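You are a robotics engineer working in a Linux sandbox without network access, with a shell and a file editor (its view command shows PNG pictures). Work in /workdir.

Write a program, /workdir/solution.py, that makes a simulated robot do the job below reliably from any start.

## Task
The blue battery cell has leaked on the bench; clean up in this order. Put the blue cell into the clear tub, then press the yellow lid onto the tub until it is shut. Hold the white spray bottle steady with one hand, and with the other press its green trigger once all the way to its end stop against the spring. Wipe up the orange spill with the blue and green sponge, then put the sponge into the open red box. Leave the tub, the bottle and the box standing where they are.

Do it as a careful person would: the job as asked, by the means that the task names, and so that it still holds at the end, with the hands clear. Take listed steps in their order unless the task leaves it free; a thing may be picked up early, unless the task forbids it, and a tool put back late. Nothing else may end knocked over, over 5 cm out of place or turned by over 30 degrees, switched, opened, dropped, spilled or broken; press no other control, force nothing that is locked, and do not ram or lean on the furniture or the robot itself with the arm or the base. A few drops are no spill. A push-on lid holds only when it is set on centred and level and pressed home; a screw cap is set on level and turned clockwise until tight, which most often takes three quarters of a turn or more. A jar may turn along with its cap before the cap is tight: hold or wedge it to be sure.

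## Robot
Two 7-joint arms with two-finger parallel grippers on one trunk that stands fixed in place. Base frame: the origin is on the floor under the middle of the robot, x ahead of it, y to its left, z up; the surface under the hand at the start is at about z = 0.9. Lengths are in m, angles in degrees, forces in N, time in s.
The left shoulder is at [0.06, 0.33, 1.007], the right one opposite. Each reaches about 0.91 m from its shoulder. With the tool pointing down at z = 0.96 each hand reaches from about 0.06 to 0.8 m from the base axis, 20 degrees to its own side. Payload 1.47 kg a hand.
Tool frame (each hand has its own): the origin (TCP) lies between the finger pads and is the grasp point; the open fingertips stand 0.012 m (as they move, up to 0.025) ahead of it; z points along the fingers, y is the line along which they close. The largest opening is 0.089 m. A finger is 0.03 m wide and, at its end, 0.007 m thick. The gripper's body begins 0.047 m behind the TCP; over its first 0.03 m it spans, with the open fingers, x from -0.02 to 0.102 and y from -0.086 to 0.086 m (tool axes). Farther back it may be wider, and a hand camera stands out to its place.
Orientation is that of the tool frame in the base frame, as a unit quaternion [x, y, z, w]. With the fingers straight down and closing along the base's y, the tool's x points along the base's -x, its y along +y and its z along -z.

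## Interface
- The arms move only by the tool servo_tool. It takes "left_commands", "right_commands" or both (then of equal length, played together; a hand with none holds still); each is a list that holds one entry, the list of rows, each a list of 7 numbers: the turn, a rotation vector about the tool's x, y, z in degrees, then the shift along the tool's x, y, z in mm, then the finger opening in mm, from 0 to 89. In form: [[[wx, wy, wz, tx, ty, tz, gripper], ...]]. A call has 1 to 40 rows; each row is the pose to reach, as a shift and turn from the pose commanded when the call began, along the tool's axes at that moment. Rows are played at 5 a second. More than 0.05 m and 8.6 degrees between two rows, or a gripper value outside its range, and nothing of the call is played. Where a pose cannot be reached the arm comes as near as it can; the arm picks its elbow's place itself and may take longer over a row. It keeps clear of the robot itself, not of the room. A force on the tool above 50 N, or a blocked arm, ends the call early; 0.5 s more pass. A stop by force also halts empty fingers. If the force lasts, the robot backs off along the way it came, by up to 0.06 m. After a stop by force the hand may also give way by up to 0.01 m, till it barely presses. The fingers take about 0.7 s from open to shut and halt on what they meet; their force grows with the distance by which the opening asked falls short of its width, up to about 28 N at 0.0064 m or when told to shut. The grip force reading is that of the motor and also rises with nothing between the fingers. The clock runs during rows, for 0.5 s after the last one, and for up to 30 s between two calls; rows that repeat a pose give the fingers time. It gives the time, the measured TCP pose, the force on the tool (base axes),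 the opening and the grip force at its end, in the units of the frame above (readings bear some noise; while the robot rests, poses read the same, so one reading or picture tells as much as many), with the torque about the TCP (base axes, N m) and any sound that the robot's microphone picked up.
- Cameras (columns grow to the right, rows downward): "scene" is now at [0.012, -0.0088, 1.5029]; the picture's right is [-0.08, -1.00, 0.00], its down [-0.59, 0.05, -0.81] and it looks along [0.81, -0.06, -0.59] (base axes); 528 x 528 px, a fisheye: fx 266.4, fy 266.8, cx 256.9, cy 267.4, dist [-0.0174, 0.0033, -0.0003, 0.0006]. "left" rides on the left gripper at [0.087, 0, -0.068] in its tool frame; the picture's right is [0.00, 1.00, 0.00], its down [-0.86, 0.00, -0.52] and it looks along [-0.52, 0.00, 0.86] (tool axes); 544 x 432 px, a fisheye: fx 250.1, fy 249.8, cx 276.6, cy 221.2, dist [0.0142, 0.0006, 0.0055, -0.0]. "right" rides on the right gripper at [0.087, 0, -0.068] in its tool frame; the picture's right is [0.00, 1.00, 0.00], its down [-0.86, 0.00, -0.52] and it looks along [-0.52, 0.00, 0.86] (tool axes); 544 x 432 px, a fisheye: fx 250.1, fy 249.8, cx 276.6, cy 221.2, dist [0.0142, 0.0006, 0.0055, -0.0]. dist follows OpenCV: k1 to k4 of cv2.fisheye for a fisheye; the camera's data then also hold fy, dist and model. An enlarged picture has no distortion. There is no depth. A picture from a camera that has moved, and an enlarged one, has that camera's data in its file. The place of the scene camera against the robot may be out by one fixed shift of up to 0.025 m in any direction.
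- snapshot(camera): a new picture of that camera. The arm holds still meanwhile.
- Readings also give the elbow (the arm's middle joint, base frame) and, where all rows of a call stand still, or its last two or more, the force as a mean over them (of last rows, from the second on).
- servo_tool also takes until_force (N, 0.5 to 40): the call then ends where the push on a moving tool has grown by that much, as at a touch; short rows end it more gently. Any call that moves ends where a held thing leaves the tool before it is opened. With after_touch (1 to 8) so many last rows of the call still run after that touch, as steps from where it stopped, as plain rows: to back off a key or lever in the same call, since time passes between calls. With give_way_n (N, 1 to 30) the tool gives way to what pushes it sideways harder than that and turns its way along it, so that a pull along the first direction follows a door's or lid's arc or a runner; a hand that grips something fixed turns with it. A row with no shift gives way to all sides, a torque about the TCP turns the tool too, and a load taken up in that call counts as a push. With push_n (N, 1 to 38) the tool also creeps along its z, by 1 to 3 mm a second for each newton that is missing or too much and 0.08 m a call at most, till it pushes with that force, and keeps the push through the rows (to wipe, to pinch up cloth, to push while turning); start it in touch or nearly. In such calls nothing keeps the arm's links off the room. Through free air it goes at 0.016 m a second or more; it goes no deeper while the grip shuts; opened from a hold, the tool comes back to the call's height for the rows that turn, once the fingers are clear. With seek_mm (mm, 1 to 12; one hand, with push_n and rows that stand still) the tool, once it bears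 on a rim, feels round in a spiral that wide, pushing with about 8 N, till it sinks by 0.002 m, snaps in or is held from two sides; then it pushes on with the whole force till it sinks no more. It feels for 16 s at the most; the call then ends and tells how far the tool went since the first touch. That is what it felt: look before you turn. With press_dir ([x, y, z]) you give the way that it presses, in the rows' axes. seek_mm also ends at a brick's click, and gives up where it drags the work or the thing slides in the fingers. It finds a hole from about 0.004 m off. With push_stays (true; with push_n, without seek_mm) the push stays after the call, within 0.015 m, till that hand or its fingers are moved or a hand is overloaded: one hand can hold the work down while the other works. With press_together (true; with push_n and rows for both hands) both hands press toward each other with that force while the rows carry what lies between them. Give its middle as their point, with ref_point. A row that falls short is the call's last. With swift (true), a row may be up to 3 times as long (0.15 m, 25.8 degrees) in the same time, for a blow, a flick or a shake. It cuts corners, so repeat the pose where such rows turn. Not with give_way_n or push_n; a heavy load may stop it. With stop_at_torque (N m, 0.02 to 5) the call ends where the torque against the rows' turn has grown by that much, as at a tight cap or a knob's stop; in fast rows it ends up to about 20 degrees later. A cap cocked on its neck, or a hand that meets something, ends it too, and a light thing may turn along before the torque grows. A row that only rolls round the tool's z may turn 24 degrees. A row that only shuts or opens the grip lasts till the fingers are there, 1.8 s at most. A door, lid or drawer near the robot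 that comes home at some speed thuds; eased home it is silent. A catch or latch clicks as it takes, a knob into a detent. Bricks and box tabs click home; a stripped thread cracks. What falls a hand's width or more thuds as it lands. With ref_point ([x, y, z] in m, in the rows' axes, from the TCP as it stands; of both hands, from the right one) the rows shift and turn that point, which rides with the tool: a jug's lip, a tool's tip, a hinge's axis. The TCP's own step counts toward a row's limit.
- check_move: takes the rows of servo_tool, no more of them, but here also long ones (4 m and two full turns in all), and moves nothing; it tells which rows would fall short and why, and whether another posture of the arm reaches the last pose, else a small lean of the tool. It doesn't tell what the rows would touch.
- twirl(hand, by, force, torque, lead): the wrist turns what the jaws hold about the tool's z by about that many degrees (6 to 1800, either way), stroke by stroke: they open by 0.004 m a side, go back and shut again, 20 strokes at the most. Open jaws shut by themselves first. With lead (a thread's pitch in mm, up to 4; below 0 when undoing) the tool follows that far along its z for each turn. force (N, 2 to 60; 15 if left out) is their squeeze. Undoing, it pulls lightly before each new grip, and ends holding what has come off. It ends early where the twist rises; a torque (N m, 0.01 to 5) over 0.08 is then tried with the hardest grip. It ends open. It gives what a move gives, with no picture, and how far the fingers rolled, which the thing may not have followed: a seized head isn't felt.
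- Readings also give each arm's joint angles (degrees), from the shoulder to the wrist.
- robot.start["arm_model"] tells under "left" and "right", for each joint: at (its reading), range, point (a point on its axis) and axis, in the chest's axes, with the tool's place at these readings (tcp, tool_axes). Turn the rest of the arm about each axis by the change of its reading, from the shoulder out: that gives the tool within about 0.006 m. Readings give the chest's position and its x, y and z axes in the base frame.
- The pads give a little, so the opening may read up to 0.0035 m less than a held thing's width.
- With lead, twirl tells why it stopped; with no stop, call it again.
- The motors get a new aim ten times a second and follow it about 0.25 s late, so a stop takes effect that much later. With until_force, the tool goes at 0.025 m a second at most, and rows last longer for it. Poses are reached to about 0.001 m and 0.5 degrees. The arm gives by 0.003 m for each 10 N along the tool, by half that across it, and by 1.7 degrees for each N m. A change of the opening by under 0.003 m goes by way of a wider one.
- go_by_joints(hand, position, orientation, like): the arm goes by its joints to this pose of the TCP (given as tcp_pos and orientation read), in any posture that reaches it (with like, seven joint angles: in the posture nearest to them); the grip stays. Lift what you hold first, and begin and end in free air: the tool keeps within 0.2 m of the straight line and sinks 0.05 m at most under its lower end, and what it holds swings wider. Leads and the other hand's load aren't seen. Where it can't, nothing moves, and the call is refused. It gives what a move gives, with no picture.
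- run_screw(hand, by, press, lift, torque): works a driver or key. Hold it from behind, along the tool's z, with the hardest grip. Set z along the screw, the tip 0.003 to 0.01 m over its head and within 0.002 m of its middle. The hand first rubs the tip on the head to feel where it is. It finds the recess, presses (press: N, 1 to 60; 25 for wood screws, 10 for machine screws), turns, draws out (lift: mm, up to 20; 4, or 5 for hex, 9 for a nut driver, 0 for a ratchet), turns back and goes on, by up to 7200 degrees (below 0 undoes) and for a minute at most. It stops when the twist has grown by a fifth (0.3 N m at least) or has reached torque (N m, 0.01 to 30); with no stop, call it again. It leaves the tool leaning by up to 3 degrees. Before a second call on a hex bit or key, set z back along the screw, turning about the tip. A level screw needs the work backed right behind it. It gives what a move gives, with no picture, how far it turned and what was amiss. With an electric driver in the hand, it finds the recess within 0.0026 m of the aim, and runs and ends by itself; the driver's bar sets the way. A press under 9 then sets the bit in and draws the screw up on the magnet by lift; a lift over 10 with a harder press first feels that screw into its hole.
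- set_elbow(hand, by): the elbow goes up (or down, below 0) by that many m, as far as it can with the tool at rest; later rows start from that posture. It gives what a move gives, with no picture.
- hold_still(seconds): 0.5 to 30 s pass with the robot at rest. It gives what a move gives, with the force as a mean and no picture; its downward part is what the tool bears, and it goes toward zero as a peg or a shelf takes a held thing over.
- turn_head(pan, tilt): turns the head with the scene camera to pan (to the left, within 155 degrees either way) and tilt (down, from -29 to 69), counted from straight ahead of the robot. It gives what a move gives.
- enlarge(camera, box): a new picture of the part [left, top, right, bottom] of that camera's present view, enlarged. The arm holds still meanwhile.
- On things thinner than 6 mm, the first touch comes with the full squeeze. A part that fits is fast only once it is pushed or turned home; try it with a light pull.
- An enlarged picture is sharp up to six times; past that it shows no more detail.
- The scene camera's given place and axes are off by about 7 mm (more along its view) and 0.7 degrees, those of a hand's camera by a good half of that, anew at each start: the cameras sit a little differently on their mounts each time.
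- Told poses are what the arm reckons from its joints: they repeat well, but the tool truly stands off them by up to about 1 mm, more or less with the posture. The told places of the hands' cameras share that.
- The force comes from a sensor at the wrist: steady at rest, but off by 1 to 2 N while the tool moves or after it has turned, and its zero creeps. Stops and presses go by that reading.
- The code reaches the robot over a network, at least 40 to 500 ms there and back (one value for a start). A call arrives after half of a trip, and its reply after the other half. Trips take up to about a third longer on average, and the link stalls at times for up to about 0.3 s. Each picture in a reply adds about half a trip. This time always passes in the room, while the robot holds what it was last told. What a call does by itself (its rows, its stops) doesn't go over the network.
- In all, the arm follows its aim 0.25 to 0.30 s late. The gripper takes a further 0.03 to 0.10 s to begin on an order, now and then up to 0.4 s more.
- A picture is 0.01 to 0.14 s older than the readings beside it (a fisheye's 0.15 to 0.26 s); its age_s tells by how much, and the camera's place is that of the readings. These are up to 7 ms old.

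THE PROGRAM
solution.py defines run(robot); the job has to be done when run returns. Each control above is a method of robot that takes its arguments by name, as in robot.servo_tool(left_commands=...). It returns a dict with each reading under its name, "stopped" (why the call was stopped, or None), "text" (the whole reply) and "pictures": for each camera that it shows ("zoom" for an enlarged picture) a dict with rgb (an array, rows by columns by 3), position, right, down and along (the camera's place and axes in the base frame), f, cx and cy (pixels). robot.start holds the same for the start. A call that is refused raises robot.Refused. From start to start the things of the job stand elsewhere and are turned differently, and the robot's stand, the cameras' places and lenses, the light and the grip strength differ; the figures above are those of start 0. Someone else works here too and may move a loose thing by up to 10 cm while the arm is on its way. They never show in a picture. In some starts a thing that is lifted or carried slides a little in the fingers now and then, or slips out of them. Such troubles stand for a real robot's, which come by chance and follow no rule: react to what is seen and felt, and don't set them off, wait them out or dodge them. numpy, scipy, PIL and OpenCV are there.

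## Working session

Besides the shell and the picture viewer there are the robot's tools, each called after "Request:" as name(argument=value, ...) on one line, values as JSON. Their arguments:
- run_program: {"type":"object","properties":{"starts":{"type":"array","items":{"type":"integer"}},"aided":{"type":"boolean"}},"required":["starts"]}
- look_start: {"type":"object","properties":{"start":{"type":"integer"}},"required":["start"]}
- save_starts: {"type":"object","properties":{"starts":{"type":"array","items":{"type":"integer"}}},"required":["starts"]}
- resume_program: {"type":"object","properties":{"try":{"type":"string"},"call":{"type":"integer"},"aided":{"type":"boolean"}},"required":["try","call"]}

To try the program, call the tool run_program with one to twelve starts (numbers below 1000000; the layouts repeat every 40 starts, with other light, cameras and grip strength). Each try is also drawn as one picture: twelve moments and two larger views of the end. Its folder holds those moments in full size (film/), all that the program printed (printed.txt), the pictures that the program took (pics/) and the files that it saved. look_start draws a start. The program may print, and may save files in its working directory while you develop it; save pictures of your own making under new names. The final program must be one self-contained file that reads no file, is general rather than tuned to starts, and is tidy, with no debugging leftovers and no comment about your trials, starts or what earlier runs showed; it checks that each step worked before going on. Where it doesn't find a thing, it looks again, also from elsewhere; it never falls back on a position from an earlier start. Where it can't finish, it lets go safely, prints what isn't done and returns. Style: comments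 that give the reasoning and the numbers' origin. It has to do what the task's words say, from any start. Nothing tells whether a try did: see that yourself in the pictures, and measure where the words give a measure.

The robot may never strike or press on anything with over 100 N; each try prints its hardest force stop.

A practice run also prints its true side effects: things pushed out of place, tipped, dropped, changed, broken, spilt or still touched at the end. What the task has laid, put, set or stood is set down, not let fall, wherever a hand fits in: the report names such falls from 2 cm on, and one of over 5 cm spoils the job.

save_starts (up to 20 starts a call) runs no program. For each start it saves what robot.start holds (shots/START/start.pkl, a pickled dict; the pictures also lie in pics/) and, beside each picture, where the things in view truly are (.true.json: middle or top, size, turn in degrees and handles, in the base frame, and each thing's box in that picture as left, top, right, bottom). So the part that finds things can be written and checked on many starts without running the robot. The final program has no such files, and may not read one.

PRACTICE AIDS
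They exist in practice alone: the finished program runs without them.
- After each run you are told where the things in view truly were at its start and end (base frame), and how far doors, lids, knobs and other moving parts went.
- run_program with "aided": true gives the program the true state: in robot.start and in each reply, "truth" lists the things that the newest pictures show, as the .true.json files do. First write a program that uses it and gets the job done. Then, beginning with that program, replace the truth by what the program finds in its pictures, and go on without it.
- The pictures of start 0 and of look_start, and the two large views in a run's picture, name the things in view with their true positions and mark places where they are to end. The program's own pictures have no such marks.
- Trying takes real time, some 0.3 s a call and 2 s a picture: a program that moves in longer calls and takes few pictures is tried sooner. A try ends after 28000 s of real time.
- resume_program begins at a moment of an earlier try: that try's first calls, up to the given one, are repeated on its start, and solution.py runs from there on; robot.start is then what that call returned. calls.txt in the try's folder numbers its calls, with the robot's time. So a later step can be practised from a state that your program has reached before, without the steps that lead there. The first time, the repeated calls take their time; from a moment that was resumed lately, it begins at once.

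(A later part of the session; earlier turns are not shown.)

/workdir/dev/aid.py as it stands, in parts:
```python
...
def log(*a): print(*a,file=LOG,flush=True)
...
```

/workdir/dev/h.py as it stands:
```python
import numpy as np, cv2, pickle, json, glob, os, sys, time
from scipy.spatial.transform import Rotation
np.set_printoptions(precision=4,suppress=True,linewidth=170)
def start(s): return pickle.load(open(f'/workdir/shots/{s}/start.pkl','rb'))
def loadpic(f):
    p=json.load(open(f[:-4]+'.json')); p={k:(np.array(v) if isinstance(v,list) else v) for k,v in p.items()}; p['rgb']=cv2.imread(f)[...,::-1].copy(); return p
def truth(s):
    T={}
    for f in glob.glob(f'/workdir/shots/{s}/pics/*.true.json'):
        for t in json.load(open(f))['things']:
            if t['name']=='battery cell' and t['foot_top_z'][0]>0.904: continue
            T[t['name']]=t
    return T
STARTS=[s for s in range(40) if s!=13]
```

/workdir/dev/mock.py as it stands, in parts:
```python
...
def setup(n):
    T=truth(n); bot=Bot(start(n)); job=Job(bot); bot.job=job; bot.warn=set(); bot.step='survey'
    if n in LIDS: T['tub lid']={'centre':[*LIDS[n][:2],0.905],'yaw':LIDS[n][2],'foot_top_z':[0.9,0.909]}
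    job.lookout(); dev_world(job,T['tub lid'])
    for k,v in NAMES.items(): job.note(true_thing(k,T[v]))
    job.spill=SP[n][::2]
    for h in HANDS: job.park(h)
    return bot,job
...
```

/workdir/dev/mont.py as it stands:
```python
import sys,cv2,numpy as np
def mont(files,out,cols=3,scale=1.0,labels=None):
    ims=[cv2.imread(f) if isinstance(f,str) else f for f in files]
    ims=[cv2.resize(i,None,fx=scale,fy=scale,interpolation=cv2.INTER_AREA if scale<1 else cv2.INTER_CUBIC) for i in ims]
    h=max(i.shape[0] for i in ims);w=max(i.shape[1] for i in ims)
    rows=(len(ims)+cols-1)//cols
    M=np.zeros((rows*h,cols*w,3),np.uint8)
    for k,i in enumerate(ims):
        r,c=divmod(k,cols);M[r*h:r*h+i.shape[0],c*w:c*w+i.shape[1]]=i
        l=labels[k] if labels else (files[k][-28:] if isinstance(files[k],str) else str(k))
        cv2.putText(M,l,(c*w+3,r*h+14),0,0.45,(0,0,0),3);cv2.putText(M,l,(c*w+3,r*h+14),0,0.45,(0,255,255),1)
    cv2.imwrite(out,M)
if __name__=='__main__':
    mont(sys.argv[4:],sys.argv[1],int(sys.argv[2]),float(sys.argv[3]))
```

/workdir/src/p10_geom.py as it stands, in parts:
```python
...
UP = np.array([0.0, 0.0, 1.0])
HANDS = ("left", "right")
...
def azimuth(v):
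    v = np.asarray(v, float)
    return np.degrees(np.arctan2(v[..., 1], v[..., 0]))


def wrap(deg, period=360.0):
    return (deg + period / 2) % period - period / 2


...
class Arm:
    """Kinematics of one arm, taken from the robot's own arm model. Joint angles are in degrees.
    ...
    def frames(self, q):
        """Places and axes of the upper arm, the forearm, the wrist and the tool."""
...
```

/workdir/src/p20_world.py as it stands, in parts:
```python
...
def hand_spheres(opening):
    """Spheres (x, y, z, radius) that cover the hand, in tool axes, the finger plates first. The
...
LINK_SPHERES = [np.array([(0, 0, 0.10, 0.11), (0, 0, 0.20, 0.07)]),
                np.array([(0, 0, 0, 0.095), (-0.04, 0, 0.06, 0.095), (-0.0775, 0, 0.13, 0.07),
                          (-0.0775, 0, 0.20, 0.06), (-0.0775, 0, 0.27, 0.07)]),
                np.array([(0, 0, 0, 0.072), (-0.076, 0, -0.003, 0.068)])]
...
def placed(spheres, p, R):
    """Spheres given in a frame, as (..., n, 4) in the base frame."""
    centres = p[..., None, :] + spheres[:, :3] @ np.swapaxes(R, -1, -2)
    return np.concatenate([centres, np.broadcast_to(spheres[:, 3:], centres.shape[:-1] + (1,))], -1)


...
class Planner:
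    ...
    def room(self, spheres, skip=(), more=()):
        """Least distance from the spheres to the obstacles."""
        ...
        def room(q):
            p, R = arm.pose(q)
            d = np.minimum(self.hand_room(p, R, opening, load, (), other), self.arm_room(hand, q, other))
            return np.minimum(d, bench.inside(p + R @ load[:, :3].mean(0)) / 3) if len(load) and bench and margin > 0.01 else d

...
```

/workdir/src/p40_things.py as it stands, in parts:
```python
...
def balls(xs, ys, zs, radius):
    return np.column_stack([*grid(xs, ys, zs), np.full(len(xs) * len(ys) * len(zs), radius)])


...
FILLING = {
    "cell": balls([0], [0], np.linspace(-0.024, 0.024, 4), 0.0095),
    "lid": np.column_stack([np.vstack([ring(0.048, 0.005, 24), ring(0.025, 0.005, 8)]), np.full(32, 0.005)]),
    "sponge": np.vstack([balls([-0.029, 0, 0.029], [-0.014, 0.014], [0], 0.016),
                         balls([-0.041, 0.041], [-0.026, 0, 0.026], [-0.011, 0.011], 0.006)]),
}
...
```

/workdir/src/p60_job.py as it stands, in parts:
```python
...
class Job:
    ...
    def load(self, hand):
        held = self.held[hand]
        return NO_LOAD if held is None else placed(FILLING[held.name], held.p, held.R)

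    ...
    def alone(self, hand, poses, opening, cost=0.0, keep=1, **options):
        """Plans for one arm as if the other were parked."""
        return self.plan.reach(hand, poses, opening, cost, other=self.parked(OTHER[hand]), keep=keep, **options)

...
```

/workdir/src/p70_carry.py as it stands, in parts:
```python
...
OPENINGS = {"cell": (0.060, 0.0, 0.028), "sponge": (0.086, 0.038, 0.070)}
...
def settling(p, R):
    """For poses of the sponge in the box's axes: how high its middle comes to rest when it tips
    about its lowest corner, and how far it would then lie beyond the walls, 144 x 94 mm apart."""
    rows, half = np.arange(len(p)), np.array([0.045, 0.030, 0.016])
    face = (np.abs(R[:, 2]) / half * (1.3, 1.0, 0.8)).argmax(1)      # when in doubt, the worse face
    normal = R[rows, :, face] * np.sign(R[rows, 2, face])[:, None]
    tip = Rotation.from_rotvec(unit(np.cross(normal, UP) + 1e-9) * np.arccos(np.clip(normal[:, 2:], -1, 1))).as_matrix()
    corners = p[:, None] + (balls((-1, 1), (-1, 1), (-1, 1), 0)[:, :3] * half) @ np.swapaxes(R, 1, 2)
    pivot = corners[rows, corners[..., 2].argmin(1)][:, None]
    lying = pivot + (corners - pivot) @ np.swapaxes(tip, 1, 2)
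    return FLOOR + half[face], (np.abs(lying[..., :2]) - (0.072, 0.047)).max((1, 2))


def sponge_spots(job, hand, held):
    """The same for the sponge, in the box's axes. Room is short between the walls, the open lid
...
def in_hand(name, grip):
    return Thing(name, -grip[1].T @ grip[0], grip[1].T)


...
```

View /tmp/m.png

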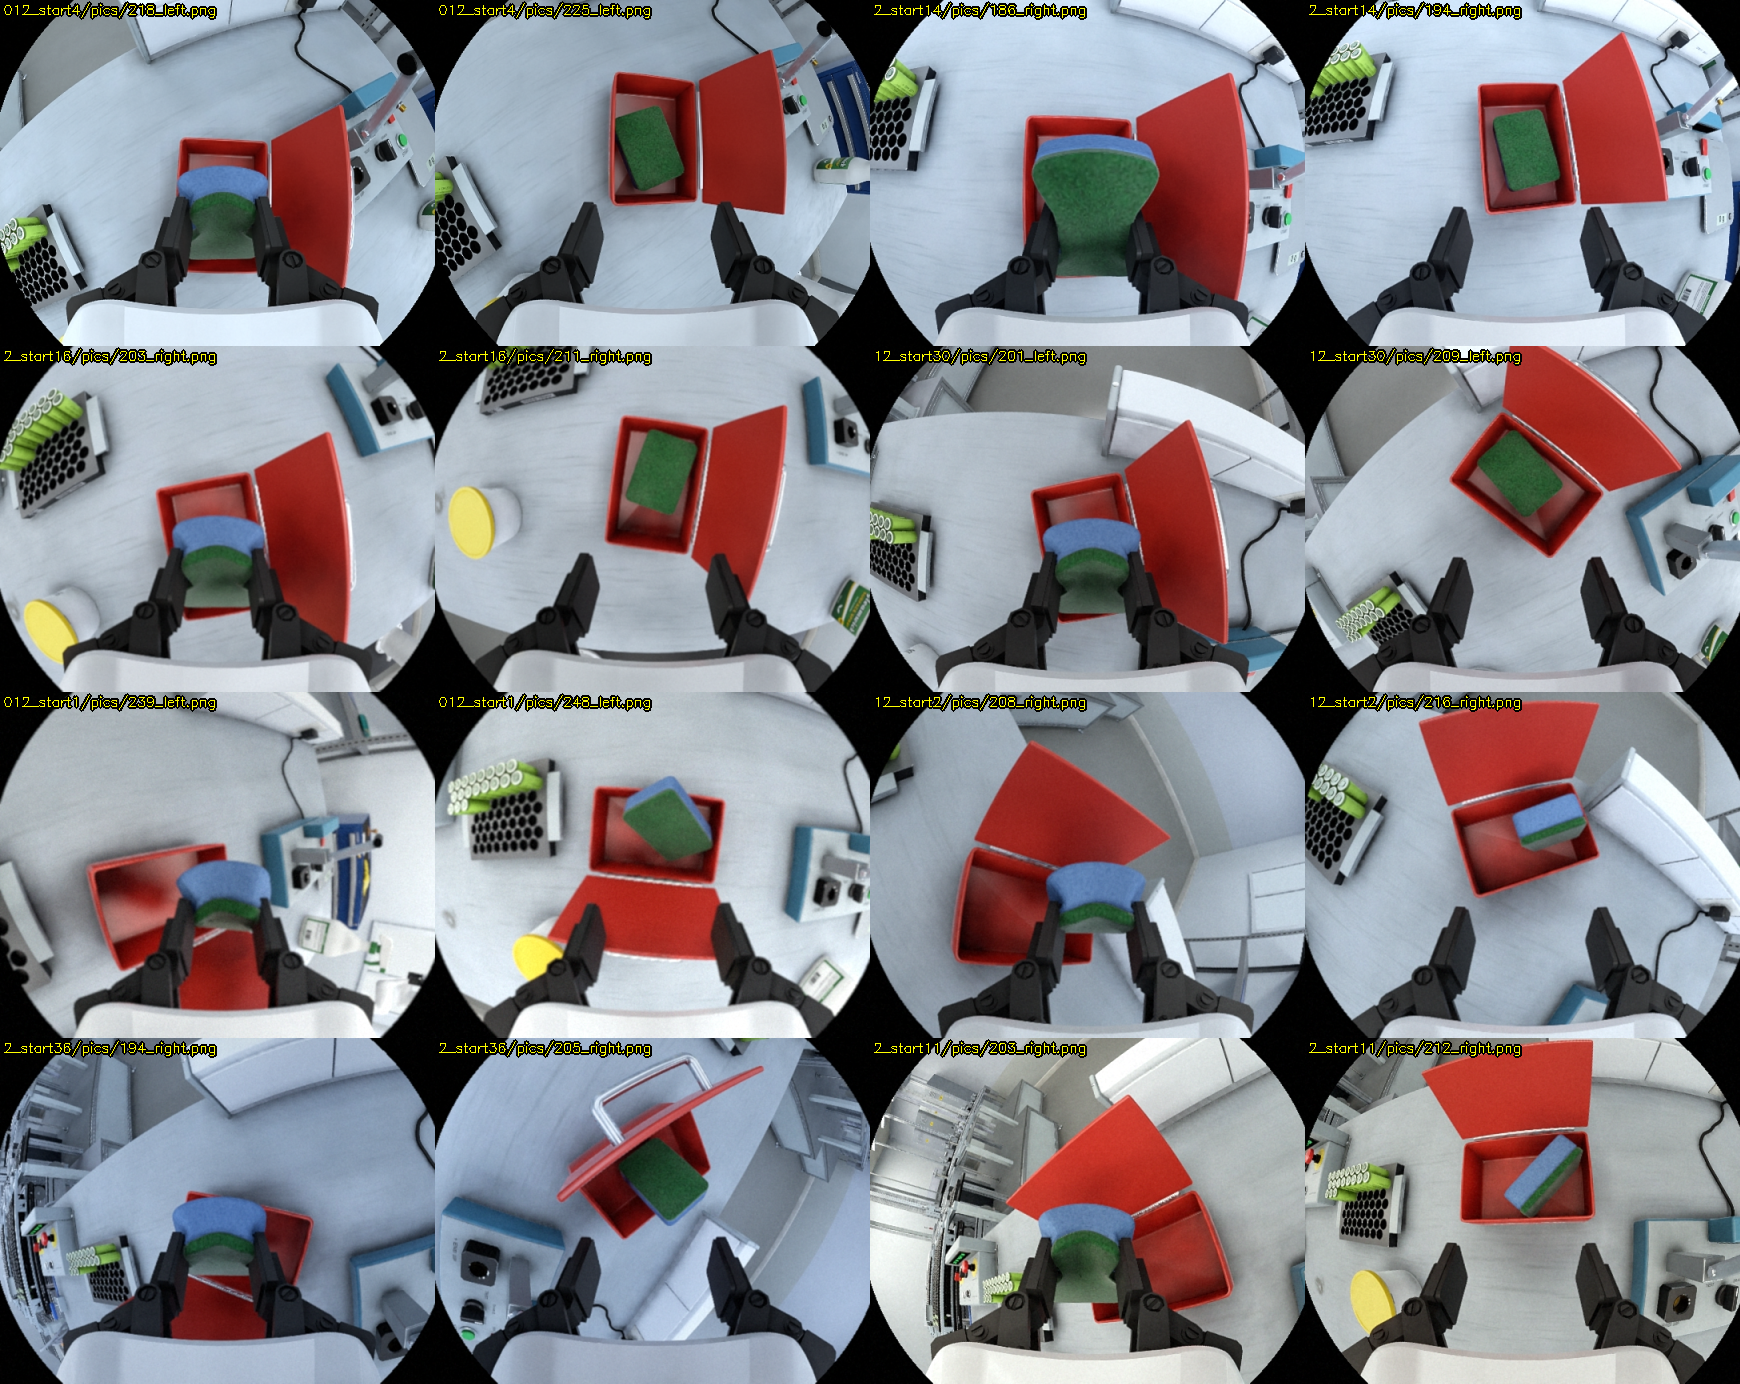

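```bash
cd /workdir/dev && python3 - <<'E'
from h import *
for s in (1,2,4,9,17):
    T=truth(s); t=T['cleaning sponge']; print({k:v for k,v in t.items() if k not in ('box_px','box')})
for s in (2,11,1,36,14):
    S=pickle.load(open(f'/workdir/runs/012_start{s}/shots.pkl','rb')); print(s,S[-1]['truth']['cleaning sponge'])
print(T['reject box'])
E
```

```text
{'name': 'cleaning sponge', 'centre': [0.555, -0.15, 0.916], 'corners': [[0.601, -0.178, 0.903], [0.598, -0.118, 0.903], [0.509, -0.122, 0.929], [0.512, -0.182, 0.903]], 'top_z': 0.932}
{'name': 'cleaning sponge', 'centre': [0.575, -0.115, 0.916], 'corners': [[0.622, -0.089, 0.903], [0.533, -0.081, 0.903], [0.528, -0.141, 0.903], [0.617, -0.149, 0.917]], 'top_z': 0.932}
{'name': 'cleaning sponge', 'centre': [0.663, 0.062, 0.916], 'corners': [[0.709, 0.034, 0.917], [0.671, 0.115, 0.929], [0.617, 0.089, 0.917], [0.655, 0.009, 0.903]], 'top_z': 0.932}
{'name': 'cleaning sponge', 'centre': [0.468, -0.184, 0.916], 'corners': [[0.515, -0.159, 0.903], [0.426, -0.15, 0.903], [0.42, -0.21, 0.903], [0.509, -0.218, 0.917]], 'top_z': 0.932}
{'name': 'cleaning sponge', 'centre': [0.626, -0.26, 0.916], 'corners': [[0.672, -0.232, 0.903], [0.583, -0.228, 0.903], [0.58, -0.288, 0.903], [0.669, -0.292, 0.917]], 'top_z': 0.932}
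2 {'name': 'cleaning sponge', 'centre': [0.919, -0.016, 0.957], 'corners': [[0.961, -0.035, 0.926], [0.895, 0.023, 0.988], [0.877, 0.004, 0.987], [0.941, -0.055, 0.936]], 'top_z': 1.01}
11 {'name': 'cleaning sponge', 'centre': [0.908, -0.045, 0.936], 'corners': [[0.953, -0.064, 0.917], [0.883, -0.003, 0.918], [0.863, -0.025, 0.956], [0.932, -0.088, 0.955]], 'top_z': 0.969}
1 {'name': 'cleaning sponge', 'centre': [0.803, 0.093, 0.95], 'corners': [[0.85, 0.093, 0.979], [0.811, 0.144, 0.971], [0.756, 0.093, 0.922], [0.796, 0.042, 0.93]], 'top_z': 0.997}
36 {'name': 'cleaning sponge', 'centre': [0.88, -0.089, 0.951], 'corners': [[0.926, -0.077, 0.98], [0.86, -0.047, 0.921], [0.835, -0.101, 0.921], [0.9, -0.131, 0.981]], 'top_z': 0.998}
14 {'name': 'cleaning sponge', 'centre': [0.785, -0.012, 0.92], 'corners': [[0.836, -0.03, 0.933], [0.822, 0.028, 0.933], [0.735, 0.007, 0.933], [0.749, -0.051, 0.933]], 'top_z': 0.936}
{'name': 'reject box', 'centre': [0.825, 0.069, 0.93], 'size': [0.15, 0.1, 0.06], 'yaw': 91.0, 'tilt': 0, 'foot_top_z': [0.9, 0.96], 'box': [207, 301, 270, 342]}
```

```bash
cd /workdir && python3 - <<'E'
s=open('src/p70_carry.py').read()
s=s.replace("np.array([0.045, 0.030, 0.016])","np.array([0.048, 0.033, 0.016])")
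open('src/p70_carry.py','w').write(s)
s=open('src/p40_things.py').read()
s=s.replace("""np.vstack([balls([-0.029, 0, 0.029], [-0.014, 0.014], [0], 0.016),
                         balls([-0.041, 0.041], [-0.026, 0, 0.026], [-0.011, 0.011], 0.006)])""","""np.vstack([balls([-0.032, 0, 0.032], [-0.017, 0.017], [0], 0.016),
                         balls([-0.043, 0.043], [-0.028, 0, 0.028], [-0.011, 0.011], 0.005)])""")
open('src/p40_things.py','w').write(s)
E
cat > dev/t6.py <<'E'
import mock
from mock import *
def thick(a,roll,back):
    d=np.array([np.sin(np.radians(a)),-np.cos(np.radians(a)),0]); y=np.array([0,0,1.0])*(1 if roll else -1)
    R=np.column_stack([np.cross(y,d),y,d]); pads=np.array([-back,0.019,0]); return pads-0.012*d,R
for n in [int(a) for a in sys.argv[1:]] or STARTS:
    bot,job=setup(n); b=job.things['box']; out=[]
    for hand in HANDS:
        res=[]
        for a,roll,back in ((0,0,0),(30,0,0.02),(30,1,0.02),(55,1,0.03),(55,0,0.03)):
            held=in_hand('sponge',thick(a,roll,back)); OPENINGS['sponge']=(0.06,0.012,0.042)
            p,R,gap,cost=sponge_spots(job,hand,held); low,ax=b.p+p@b.R.T,b.R@R
            f=job.alone(hand,[(low,ax),(low+0.07*UP,ax)],0.042,cost,load=placed(FILLING['sponge'],held.p,held.R),skip=('sponge','bench'))
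            if f:
                i=f[0][1]; m=p[i]+R[i]@held.p; rest,bey=settling(m[None],(R[i]@held.R)[None]); res.append((f[0][0],f'a{a}r{roll} c{f[0][0]:.1f} sink{1000*(m[2]-rest[0]):.0f} rest{1000*rest[0]:.0f}'))
        out.append(hand[0]+':'+(min(res)[1] if res else '-'))
    print(n,np.round(b.p[:2],2),int(azimuth(b.R[:,0])),*out,flush=True)
E
cd dev; (timeout 550 python3 t6.py 0 1 2 3 4 5 6 7 8 9 10 11 12 14 15 16 17 18 19 > /tmp/a.txt &) ; timeout 550 python3 t6.py $(seq 20 39) > /tmp/b.txt; sleep 5; cat /tmp/a.txt /tmp/b.txt
```

```text
0 [0.34 0.11] -113 l:a30r1 c2.2 sink0 rest36 r:a0r0 c2.4 sink1 rest36
1 [0.79 0.11] 81 l:a55r0 c6.1 sink31 rest19 r:-
2 [0.9 0. ] -43 l:a55r1 c2.9 sink5 rest36 r:a55r0 c4.2 sink40 rest19
3 [ 0.89 -0.02] 142 l:a55r1 c2.9 sink5 rest36 r:a55r0 c6.8 sink40 rest19
4 [ 0.82 -0.04] 148 l:a55r1 c2.6 sink2 rest36 r:a55r0 c2.9 sink9 rest36
5 [0.81 0.13] 86 l:a55r0 c6.3 sink36 rest19 r:-
6 [ 0.6  -0.42] -138 l:a30r0 c7.4 sink5 rest51 r:a30r1 c2.2 sink0 rest36
7 [0.53 0.58] 116 l:a30r1 c2.2 sink0 rest36 r:-
8 [0.64 0.14] 168 l:a30r0 c2.3 sink0 rest36 r:a30r0 c2.4 sink0 rest36
9 [0.69 0.07] -170 l:a30r0 c2.3 sink0 rest36 r:a30r0 c2.2 sink0 rest36
10 [0.78 0.09] -98 l:a0r0 c2.4 sink2 rest36 r:a0r0 c3.1 sink15 rest36
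11 [ 0.91 -0.02] -88 l:a55r0 c6.0 sink40 rest19 r:a30r0 c4.6 sink40 rest19
12 [ 0.83 -0.07] 163 l:a55r0 c2.7 sink2 rest36 r:a55r1 c3.0 sink2 rest36
14 [ 0.79 -0.  ] -178 l:a30r0 c2.3 sink0 rest36 r:a30r0 c2.3 sink0 rest36
15 [ 0.78 -0.05] 2 l:a55r0 c2.5 sink3 rest36 r:a30r0 c2.3 sink0 rest36
16 [0.62 0.1 ] 171 l:a30r0 c2.3 sink0 rest36 r:a30r0 c2.2 sink0 rest36
17 [0.82 0.07] 91 l:a55r1 c5.5 sink38 rest36 r:a30r1 c11.8 sink38 rest51
18 [0.94 0.13] -141 l:a55r0 c3.9 sink19 rest36 r:a55r0 c11.3 sink36 rest51
19 [0.7  0.18] -82 l:a30r1 c2.2 sink0 rest36 r:a55r1 c2.6 sink4 rest36
20 [ 0.91 -0.05] -125 l:a30r1 c7.7 sink15 rest51 r:a55r1 c3.6 sink34 rest19
21 [0.29 0.04] -29 l:a30r1 c2.3 sink1 rest36 r:a30r1 c2.2 sink0 rest36
22 [0.83 0.06] 2 l:a30r0 c2.4 sink1 rest36 r:a55r1 c2.9 sink2 rest36
23 [0.82 0.11] -81 l:a55r1 c2.6 sink2 rest36 r:-
24 [0.75 0.11] -25 l:a30r0 c2.3 sink0 rest36 r:a55r0 c2.5 sink2 rest36
25 [ 0.87 -0.05] 59 l:- r:a55r0 c6.7 sink41 rest19
26 [ 0.8  -0.02] -135 l:a55r0 c2.7 sink31 rest19 r:a30r1 c2.4 sink0 rest36
27 [0.83 0.02] -117 l:a55r0 c2.8 sink31 rest19 r:a55r1 c2.8 sink31 rest19
28 [0.91 0.1 ] 3 l:a55r0 c2.7 sink3 rest36 r:a55r1 c5.7 sink36 rest36
29 [0.67 0.08] 123 l:a30r1 c2.2 sink0 rest36 r:a55r0 c6.0 sink38 rest19
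30 [0.81 0.1 ] -159 l:a30r0 c2.3 sink1 rest36 r:-
31 [0.83 0.12] 50 l:a55r0 c3.2 sink15 rest36 r:a55r1 c2.9 sink5 rest36
32 [0.87 0.03] -73 l:a55r1 c2.8 sink31 rest19 r:a30r0 c5.0 sink40 rest19
33 [0.8  0.01] 29 l:a55r0 c2.7 sink4 rest36 r:a55r1 c2.6 sink3 rest36
34 [ 0.84 -0.23] 130 l:a55r1 c7.2 sink31 rest36 r:a55r0 c2.7 sink6 rest36
35 [0.56 0.15] 173 l:a30r0 c2.2 sink0 rest36 r:a30r0 c2.2 sink0 rest36
36 [ 0.86 -0.09] 64 l:- r:a55r0 c7.4 sink6 rest51
37 [0.75 0.1 ] 153 l:a30r1 c2.3 sink0 rest36 r:a55r0 c3.0 sink11 rest36
38 [ 0.9  -0.08] 48 l:- r:a55r1 c3.0 sink7 rest36
39 [ 0.87 -0.06] -97 l:a55r0 c3.8 sink37 rest19 r:a55r0 c2.8 sink31 rest19
```

```bash
cd /workdir
cat > dev/d.py <<'E'
# dataset of logged pictures with truth
from h import *
def shots(run):
    S=pickle.load(open(f'/workdir/runs/{run}/shots.pkl','rb')); F=sorted(f for f in glob.glob(f'/workdir/runs/{run}/pics/*.png') if not os.path.basename(f).startswith('000'))
    for s,f in zip(S,F): s['file']=f; assert s['cam'] in f,(f,s['cam'])
    return S
RUNS=[os.path.basename(d) for d in sorted(glob.glob('/workdir/runs/01[02]_start*'))]
if __name__=='__main__':
    for i,s in enumerate(shots(sys.argv[1])): print(i,os.path.basename(s['file']),s['step'],s['by'][-3:],{h:v[0] for h,v in s['held'].items()})
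E
cd dev && python3 d.py 012_start12 && python3 mont.py /tmp/m.png 3 1.0 $(ls ../runs/012_start12/pics/*.png | sed -n '4,9p')
```

```text
0 007_left.png survey ['logged', 'survey', 'lookout'] {}
1 008_right.png survey ['logged', 'survey', 'lookout'] {}
2 009_scene.png survey ['persist', 'logged', 'survey'] {}
3 015_left.png survey ['logged', 'survey', 'face'] {}
4 022_right.png survey ['logged', 'survey', 'face'] {}
5 027_scene.png survey ['persist', 'logged', 'survey'] {}
6 032_left.png tub_the_cell ['tub_the_cell', 'inspect', 'face'] {}
7 037_left.png tub_the_cell ['stow', 'pick', 'approach'] {}
8 045_left.png tub_the_cell ['tub_the_cell', 'stow', 'approach'] {'left': 'cell'}
9 054_left.png tub_the_cell ['stow', 'inspect', 'face'] {}
10 057_left.png shut_the_tub ['shut_the_tub', 'inspect', 'face'] {}
11 063_left.png shut_the_tub ['shut_the_tub', 'slide_lid', 'approach'] {}
12 070_left.png shut_the_tub ['pinch_lid', 'inspect', 'face'] {}
13 075_left.png shut_the_tub ['logged', 'shut_the_tub', 'pinch_lid'] {}
14 080_left.png shut_the_tub ['logged', 'shut_the_tub', 'pinch_lid'] {'left': 'lid'}
15 083_left.png shut_the_tub ['shut_the_tub', 'cover_tub', 'approach'] {'left': 'lid'}
16 091_left.png shut_the_tub ['logged', 'shut_the_tub', 'cover_tub'] {'left': 'lid'}
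17 098_left.png shut_the_tub ['shut_the_tub', 'inspect', 'face'] {}
18 101_left.png shut_the_tub ['shut_the_tub', 'press_lid', 'approach'] {}
19 114_right.png spray ['spray', 'inspect', 'face'] {}
20 118_right.png spray ['logged', 'spray', 'approach'] {}
21 134_left.png spray ['logged', 'spray', 'push_trigger'] {}
22 145_left.png spray ['logged', 'spray', 'push_trigger'] {}
23 157_right.png wipe ['wipe', 'inspect', 'face'] {}
24 159_right.png wipe ['logged', 'wipe', 'face'] {}
25 166_left.png wipe ['wipe', 'inspect', 'face'] {}
26 170_left.png wipe ['wipe', 'pick', 'approach'] {}
27 192_left.png wipe ['logged', 'wipe', 'face'] {'left': 'sponge'}
28 197_left.png box_the_sponge ['box_the_sponge', 'stow', 'approach'] {'left': 'sponge'}
29 204_left.png box_the_sponge ['stow', 'inspect', 'face'] {}
```

View /tmp/m.png

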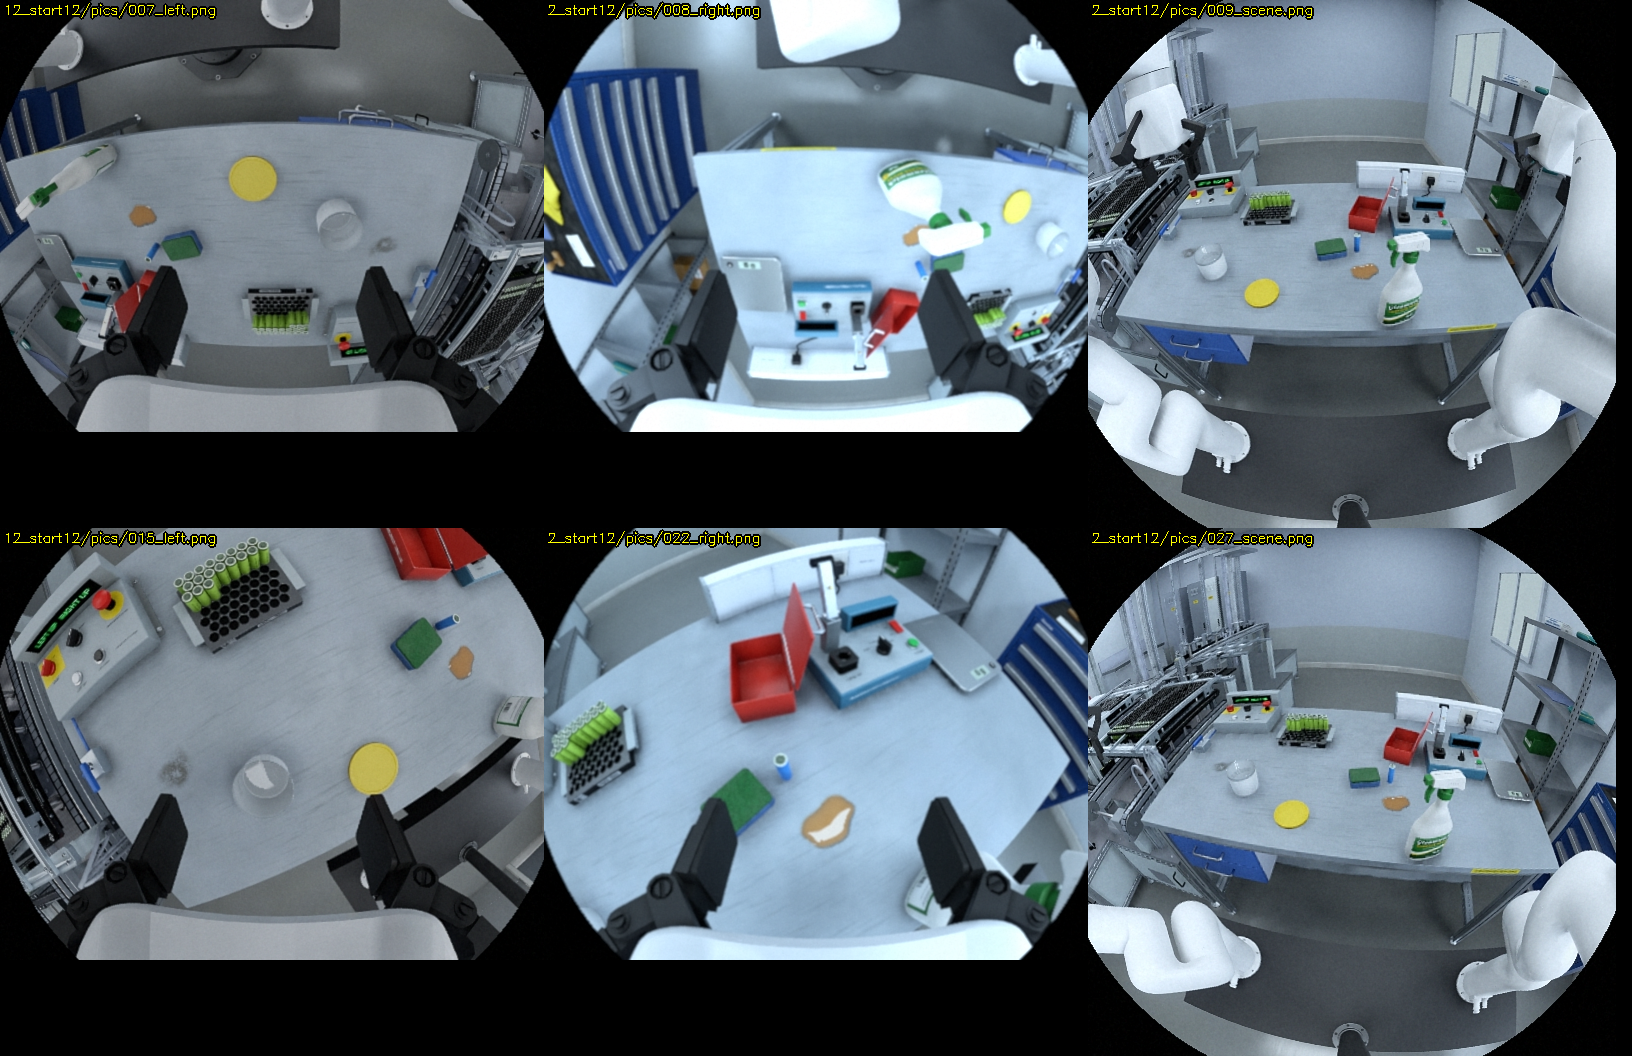

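```bash
cd /workdir/dev && python3 - <<'E'
from h import *
import re
for f in sorted(glob.glob('/workdir/runs/01[02]_start*/log.txt')):
    step=''; last=''; seen=set()
    for l in open(f):
        if l.startswith('=='): step=l.split()[1]
        m=re.match(r'\s+moved (.*?) (\[.*?\]) -> (\[.*?\])',l)
        if not m: last=l[:60].strip(); continue
        a,b=np.array(eval(m[2])),np.array(eval(m[3]))
        if np.linalg.norm(a-b)>0.015 and abs(a[2]-b[2])<0.002 and b[2]<1.04 and m[1] in('battery cell','sample tub','spray bottle','cleaning sponge','reject box','tub lid') and m[1] not in seen:
            if not last.split()[1].startswith('servo') or m[1] in('sample tub','spray bottle','reject box','battery cell'):
                if b[2]<0.95 or m[1]=='spray bottle': print(f.split('/')[3],step,m[1],a,b,'|',last); seen.add(m[1])
E
python3 mont.py /tmp/m.png 4 0.85 $(ls ../runs/012_start12/pics/*.png | sed -n '10p;12,13p;16,24p')
```

```text
010_start10 wipe cleaning sponge [0.392 0.059 0.947] [0.4   0.019 0.948] | 142 go_by r 274.3 [0.4043, 0.0189, 0.9772] F [-0.2, 0.2, 0.1
010_start17 wipe cleaning sponge [0.569 0.049 0.947] [ 0.624 -0.029  0.948] | 89 go_by l 153.4 [0.5808, -0.0233, 0.9768] F [-0.3, 0.5, -0.
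010_start2 wipe cleaning sponge [0.452 0.012 0.948] [ 0.45  -0.028  0.948] | 141 go_by r 272.1 [0.4137, -0.037, 0.976] F [0.2, -0.3, -0.2
010_start25 wipe reject box [ 0.872 -0.049  0.93 ] [ 0.999 -0.041  0.93 ] | 78 go_by r 133.8 [0.7949, -0.0979, 1.1292] F [-18.4, -1.7, 4
010_start25 box_the_sponge battery cell [0.988 0.205 0.94 ] [0.977 0.222 0.94 ] | 85 go_by r 153.3 [0.8129, -0.0939, 1.0379] F [-2.1, 5.1, 0.3
012_start1 wipe cleaning sponge [0.484 0.061 0.946] [0.508 0.007 0.947] | 192 go_by l 347.9 [0.4704, -0.0103, 0.978] F [-0.2, -0.1, -0
012_start11 wipe cleaning sponge [0.56  0.016 0.948] [ 0.609 -0.043  0.948] | 158 go_by r 294.8 [0.574, -0.0338, 0.9776] F [0.1, 0.0, -0.4
012_start16 wipe cleaning sponge [ 0.455 -0.086  0.946] [ 0.457 -0.041  0.947] | 162 go_by r 246.7 [0.4463, -0.0768, 0.9765] F [-0.7, 0.2, -0
012_start19 wipe cleaning sponge [0.544 0.014 0.948] [ 0.554 -0.039  0.948] | 170 go_by l 277.7 [0.5152, -0.0497, 0.9765] F [-0.2, -0.2, 0
012_start2 wipe cleaning sponge [0.468 0.016 0.947] [ 0.468 -0.033  0.947] | 163 go_by r 299.2 [0.4336, -0.0123, 0.9786] F [0.0, 0.3, -0.
012_start22 wipe cleaning sponge [0.581 0.01  0.948] [ 0.617 -0.089  0.947] | 156 go_by r 233.2 [0.5815, -0.0696, 0.9766] F [-0.3, 0.8, -0
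012_start4 wipe cleaning sponge [0.548 0.012 0.947] [ 0.545 -0.032  0.948] | 172 go_by l 278.9 [0.5086, -0.0315, 0.9774] F [0.2, 0.2, -0.
```

View /tmp/m.png

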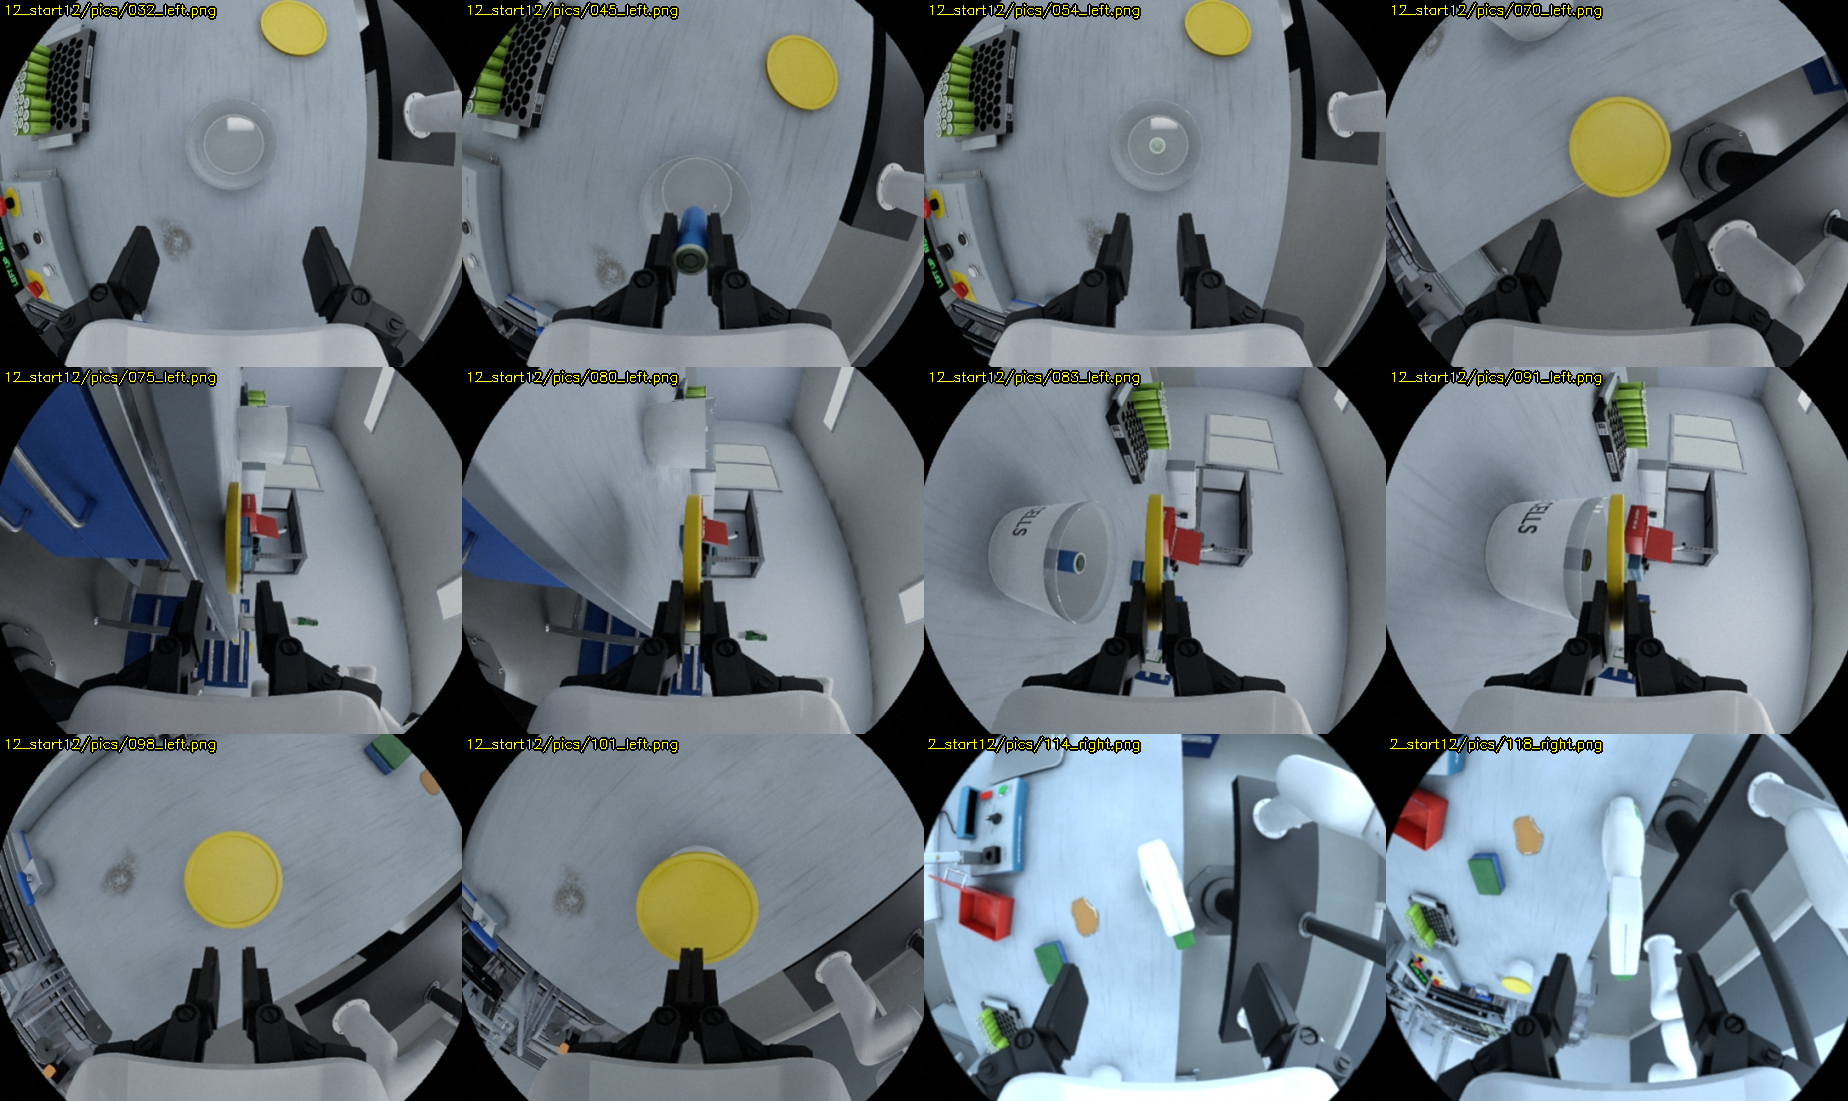

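```bash
cd /workdir/dev && python3 - <<'E'
from d import *
N={'cell':'battery cell','lid':'tub lid','sponge':'cleaning sponge'}
for r in RUNS:
    out=[]
    for s in shots(r):
        for h,(n,p,R) in s['held'].items():
            if s['by'][-1]!='approach': continue
            P=np.array(s['state'][h+'_tcp_pos']); Q=Rotation.from_quat(s['state'][h+'_orientation']).as_matrix()
            c=p+(R[:,2]*0.00475 if n=='lid' else 0); e=Q.T@(np.array(s['truth'][N[n]]['centre'])-P)-c
            out.append(f"{n} {np.round(e*1000).astype(int)}")
    print(r,*out)
E
python3 - <<'E'
import sys; sys.path.insert(0,'/workdir/dev')
from d import *
S=shots('012_start12'); p=loadpic(S[6]['file']); print({k:v for k,v in p.items() if k!='rgb'})
for k,v in S[-1]['truth'].items():
    if k in('sample tub','tub lid','battery cell','spray bottle'): print(v)
E
```

```text
010_start1 cell [ 0  0 -1] lid [ 1  0 -1] sponge [ 2  3 10]
010_start10 cell [1 0 0] sponge [-2  0  9]
010_start17
010_start2 cell [ 0  1 -1] sponge [0 0 9]
010_start20 cell [ 0 -1 -1] lid [-1  1  1]
010_start25 cell [1 1 1]
010_start3 cell [1 0 0] lid [ 0 -1  0] sponge [ 0  6 14]
010_start34 cell [ 0  0 -2] sponge [-1  0  7]
010_start5 cell [ 0 -1  0] lid [ 0 -3 -1] sponge [-2  0 10]
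010_start6 cell [ 0 -1  0] lid [-1  0  0] sponge [-2 -3  9]
010_start7 cell [ 0 -1  0] lid [0 2 0] sponge [ 0 -1  8]
010_start9 cell [ 0  0 -1] sponge [-1 -1  9]
012_start1 cell [ 0 -1  0] lid [ 0 -1  0] sponge [ 2  3 11]
012_start11 cell [ 1 -1  0] lid [-1  1 -1] sponge [0 1 8]
012_start12 cell [0 0 0] lid [-1  1  0] sponge [-2 -3 11]
012_start14 cell [ 0 -1 -1] lid [2 0 0] sponge [2 2 8]
012_start16 cell [0 0 0] lid [ 1  0 -1] sponge [ 0 -1  9]
012_start19 cell [ 0  0 -2] lid [1 0 1] sponge [0 0 7]
012_start2 cell [0 1 1] lid [ 0  0 -1] sponge [ 2 -1  9]
012_start22 cell [0 1 1] lid [ 1 -3  1] sponge [ 2 -2 11]
012_start3 cell [0 0 3] lid [ 1 -1  0] sponge [ 1  1 12]
012_start30 cell [-1  0 -1] lid [-1 -1  0] sponge [0 1 7]
012_start36 cell [-1  2  0] lid [-1  0 -1] sponge [-1  1  9]
012_start4 cell [ 0  1 -1] lid [-1  1  0] sponge [-2  0 11]
{'position': array([0.5583, 0.4405, 1.2024]), 'right': array([-0.9998,  0.0003, -0.0172]), 'down': array([-0.003 ,  0.9809,  0.1943]), 'along': array([ 0.0169,  0.1944, -0.9807]), 'f': 250.1, 'cx': 276.6, 'cy': 221.2, 'fy': 249.8, 'dist': array([ 0.0142,  0.0006,  0.0055, -0.    ]), 'model': 'fisheye', 'age_s': 0.235}
{'name': 'battery cell', 'centre': [0.558, 0.44, 0.936], 'size': [0.018, 0.018, 0.065], 'yaw': -127.0, 'tilt': 0, 'foot_top_z': [0.904, 0.969]}
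{'name': 'sample tub', 'centre': [0.56, 0.44, 0.941], 'size': [0.098, 0.098, 0.082], 'yaw': 133.0, 'tilt': 0, 'foot_top_z': [0.9, 0.982]}
{'name': 'spray bottle', 'centre': [0.394, -0.125, 1.035], 'size': [0.111, 0.058, 0.27], 'yaw': -70.0, 'tilt': 0, 'foot_top_z': [0.9, 1.17]}
{'name': 'tub lid', 'centre': [0.56, 0.44, 0.981], 'size': [0.106, 0.106, 0.01], 'yaw': -101.0, 'tilt': 0, 'foot_top_z': [0.976, 0.986]}
```

```bash
cd /workdir && cat > src/p50_view.py <<'E'

# ---------------------------------------------------------------- pictures

# Hue, its tolerance (degrees) and half the saturation of each colour, with the bench made grey.
# The tolerances shut out the lime cells in the tray and the teal of the analyser.
COLOURS = {"red": (2, 13, 0.35), "orange": (29, 12, 0.22), "yellow": (54, 12, 0.33),
           "green": (125, 28, 0.24), "blue": (217, 16, 0.28)}


def sight_spheres(opening):
    """Spheres that cover all that a hand hides; its camera is left out."""
    spheres = hand_spheres(opening)[:-2]
    return np.vstack([spheres, spheres[:20] * (0, 1, 1, 1)]) + (0, 0, 0, 0.004)


class View:
    """A hand camera's picture: where points show in it, and its layers. These are the brightness,
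    how much each pixel has of each colour, and "free", which is 0 where the given spheres hide the room."""

    def __init__(self, picture, shift, spheres):
        self.p = np.array(picture["position"]) + shift
        self.R = np.column_stack([picture["right"], picture["down"], picture["along"]])
        self.focal, self.centre = np.array([picture["f"], picture["fy"]]), np.array([picture["cx"], picture["cy"]])
        self.bulge = [*picture["dist"][::-1], 1.0]
        # Most of what a camera sees here is grey, so the median tint is the camera's own.
        rgb = picture["rgb"].astype(np.float32)
        plain = rgb[(rgb.min(-1) > 50) & (rgb.max(-1) < 250)]
        rgb /= (np.median(plain / plain.mean(-1, keepdims=True), 0) * np.percentile(plain.mean(-1), 60)).astype(np.float32)
        hue, saturation, value = cv2.split(cv2.cvtColor(rgb, cv2.COLOR_RGB2HSV))
        saturation *= np.clip(value / 0.3, 0, 1)      # the hue of black is noise
        self.layers = {name: np.clip((wide - np.abs(wrap(hue - middle))) / 5 + 0.5, 0, 1) * np.clip(1.5 * saturation / half - 1, 0, 1)
                       for name, (middle, wide, half) in COLOURS.items()}
        self.layers.update(grey=rgb.mean(-1), tint=saturation)
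        rows, columns = value.shape
        rays = self.rays(np.dstack(np.meshgrid(np.arange(1.5, columns, 4), np.arange(1.5, rows, 4))))
        toward = spheres[:, :3] - self.p
        blocked = rays @ toward.T > np.sqrt(np.maximum((toward ** 2).sum(-1) - spheres[:, 3] ** 2, 0))
        free = ~blocked.any(-1) & (rays @ self.R[:, 2] > 0.54)      # the lens's circle ends at about 60 degrees
        self.layers["free"] = cv2.resize(free.astype(np.float32), (columns, rows))

    def project(self, P):
        d = (P - self.p) @ self.R
        aside = np.hypot(d[..., 0], d[..., 1]) + 1e-9
        angle = np.arctan2(aside, d[..., 2])
        return self.centre + self.focal * d[..., :2] * (angle * np.polyval(self.bulge, angle ** 2) / aside)[..., None]

    def rays(self, pixels):
        xy = (pixels - self.centre) / self.focal
        angle = bent = np.linalg.norm(xy, axis=-1, keepdims=True) + 1e-9
        for _ in range(4):
            angle = bent / np.polyval(self.bulge, angle ** 2)
        return np.concatenate([xy * np.sin(angle) / bent, np.cos(angle)], -1) @ self.R.T

    def sample(self, P, *names):
        """Layers at a sheet of points, (rows, columns, 3); 0 beyond the picture."""
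        where = self.project(P).astype(np.float32)
        return [cv2.remap(self.layers[name], where, None, cv2.INTER_LINEAR) for name in names]

    def blobs(self, colour):
        """Lines of sight to the largest patches of a colour."""
        _, _, stats, centres = cv2.connectedComponentsWithStats((self.layers[colour] * self.layers["free"] > 0.5).astype(np.uint8))
        order = 1 + np.argsort(-stats[1:, cv2.CC_STAT_AREA])[:12]
        return self.rays(centres[order[stats[order, cv2.CC_STAT_AREA] > 10]])


def sheet(middle, half, step):
    """A level square of points, x along its rows' index and y along its columns'."""
    ticks = np.arange(-round(half / step), round(half / step) + 1) * step
    return middle + np.dstack([*np.meshgrid(ticks, ticks, indexing="ij"), np.zeros((len(ticks),) * 2)])


def blur(image, sigma):
    return cv2.GaussianBlur(image, (0, 0), sigma)
E
cat > dev/v.py <<'E'
from d import *
for f in sorted(glob.glob('/workdir/src/p*.py')):
    if 'p9' not in f: exec(compile(open(f).read(),f,'exec'))
exec(open('/workdir/dev/fix.py').read())
from mont import mont
_st=start(1); ARMS={h:Arm(_st['arm_model'][h],np.array(_st['chest position'])) for h in HANDS}
def tpose(s,h): return np.array(s['state'][h+'_tcp_pos']),Rotation.from_quat(s['state'][h+'_orientation']).as_matrix()
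def mk(s,mount=np.zeros(3),load=True):
    sp=[]
    for h in HANDS:
        p,R=tpose(s,h); sp.append(placed(sight_spheres(s['state'][h+'_grip_width']),p,R))
        if h in s['held'] and load: n,a,B=s['held'][h]; sp.append(placed(placed(FILLING[n]+(0,0,0,0.008),a,B),p,R))
        if h!=s['cam']: sp+=[placed(x,*f) for x,f in zip(LINK_SPHERES,ARMS[h].frames(s['state'][h+'_joint angles']))]
    pic=loadpic(s['file']); v=View(pic,tpose(s,s['cam'])[1]@mount,np.vstack(sp)); v.rgb=pic['rgb']; return v
def overlay(v):
    im=np.dstack([np.clip(v.layers['grey']*130,0,255)]*3)
    for c,col in dict(red=(0,0,255),orange=(0,140,255),yellow=(0,255,255),green=(0,255,0),blue=(255,80,0)).items():
        m=v.layers[c][...,None]; im=im*(1-m)+m*np.array(col)
    f=v.layers['free'][...,None]; return (im*(0.6+0.4*f)+(1-f)*np.array([70,0,70])).clip(0,255).astype(np.uint8)
E
cd dev && python3 - <<'E'
from v import *
ims=[]
for r,i in (('012_start12',1),('012_start12',3),('012_start4',4),('012_start36',4),('012_start30',0),('012_start12',8),('012_start11',19),('012_start22',20),('012_start1',-2)):
    s=shots(r)[i]; t=time.time(); v=mk(s); print(time.time()-t); ims.append(overlay(v))
mont(ims,'/tmp/m.png',3,1.0)
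E
```

```text
0.11972784996032715
0.09736037254333496
0.09790611267089844
0.09980630874633789
0.07646298408508301
0.07334113121032715
0.07229423522949219
0.07337450981140137
0.07524919509887695
```

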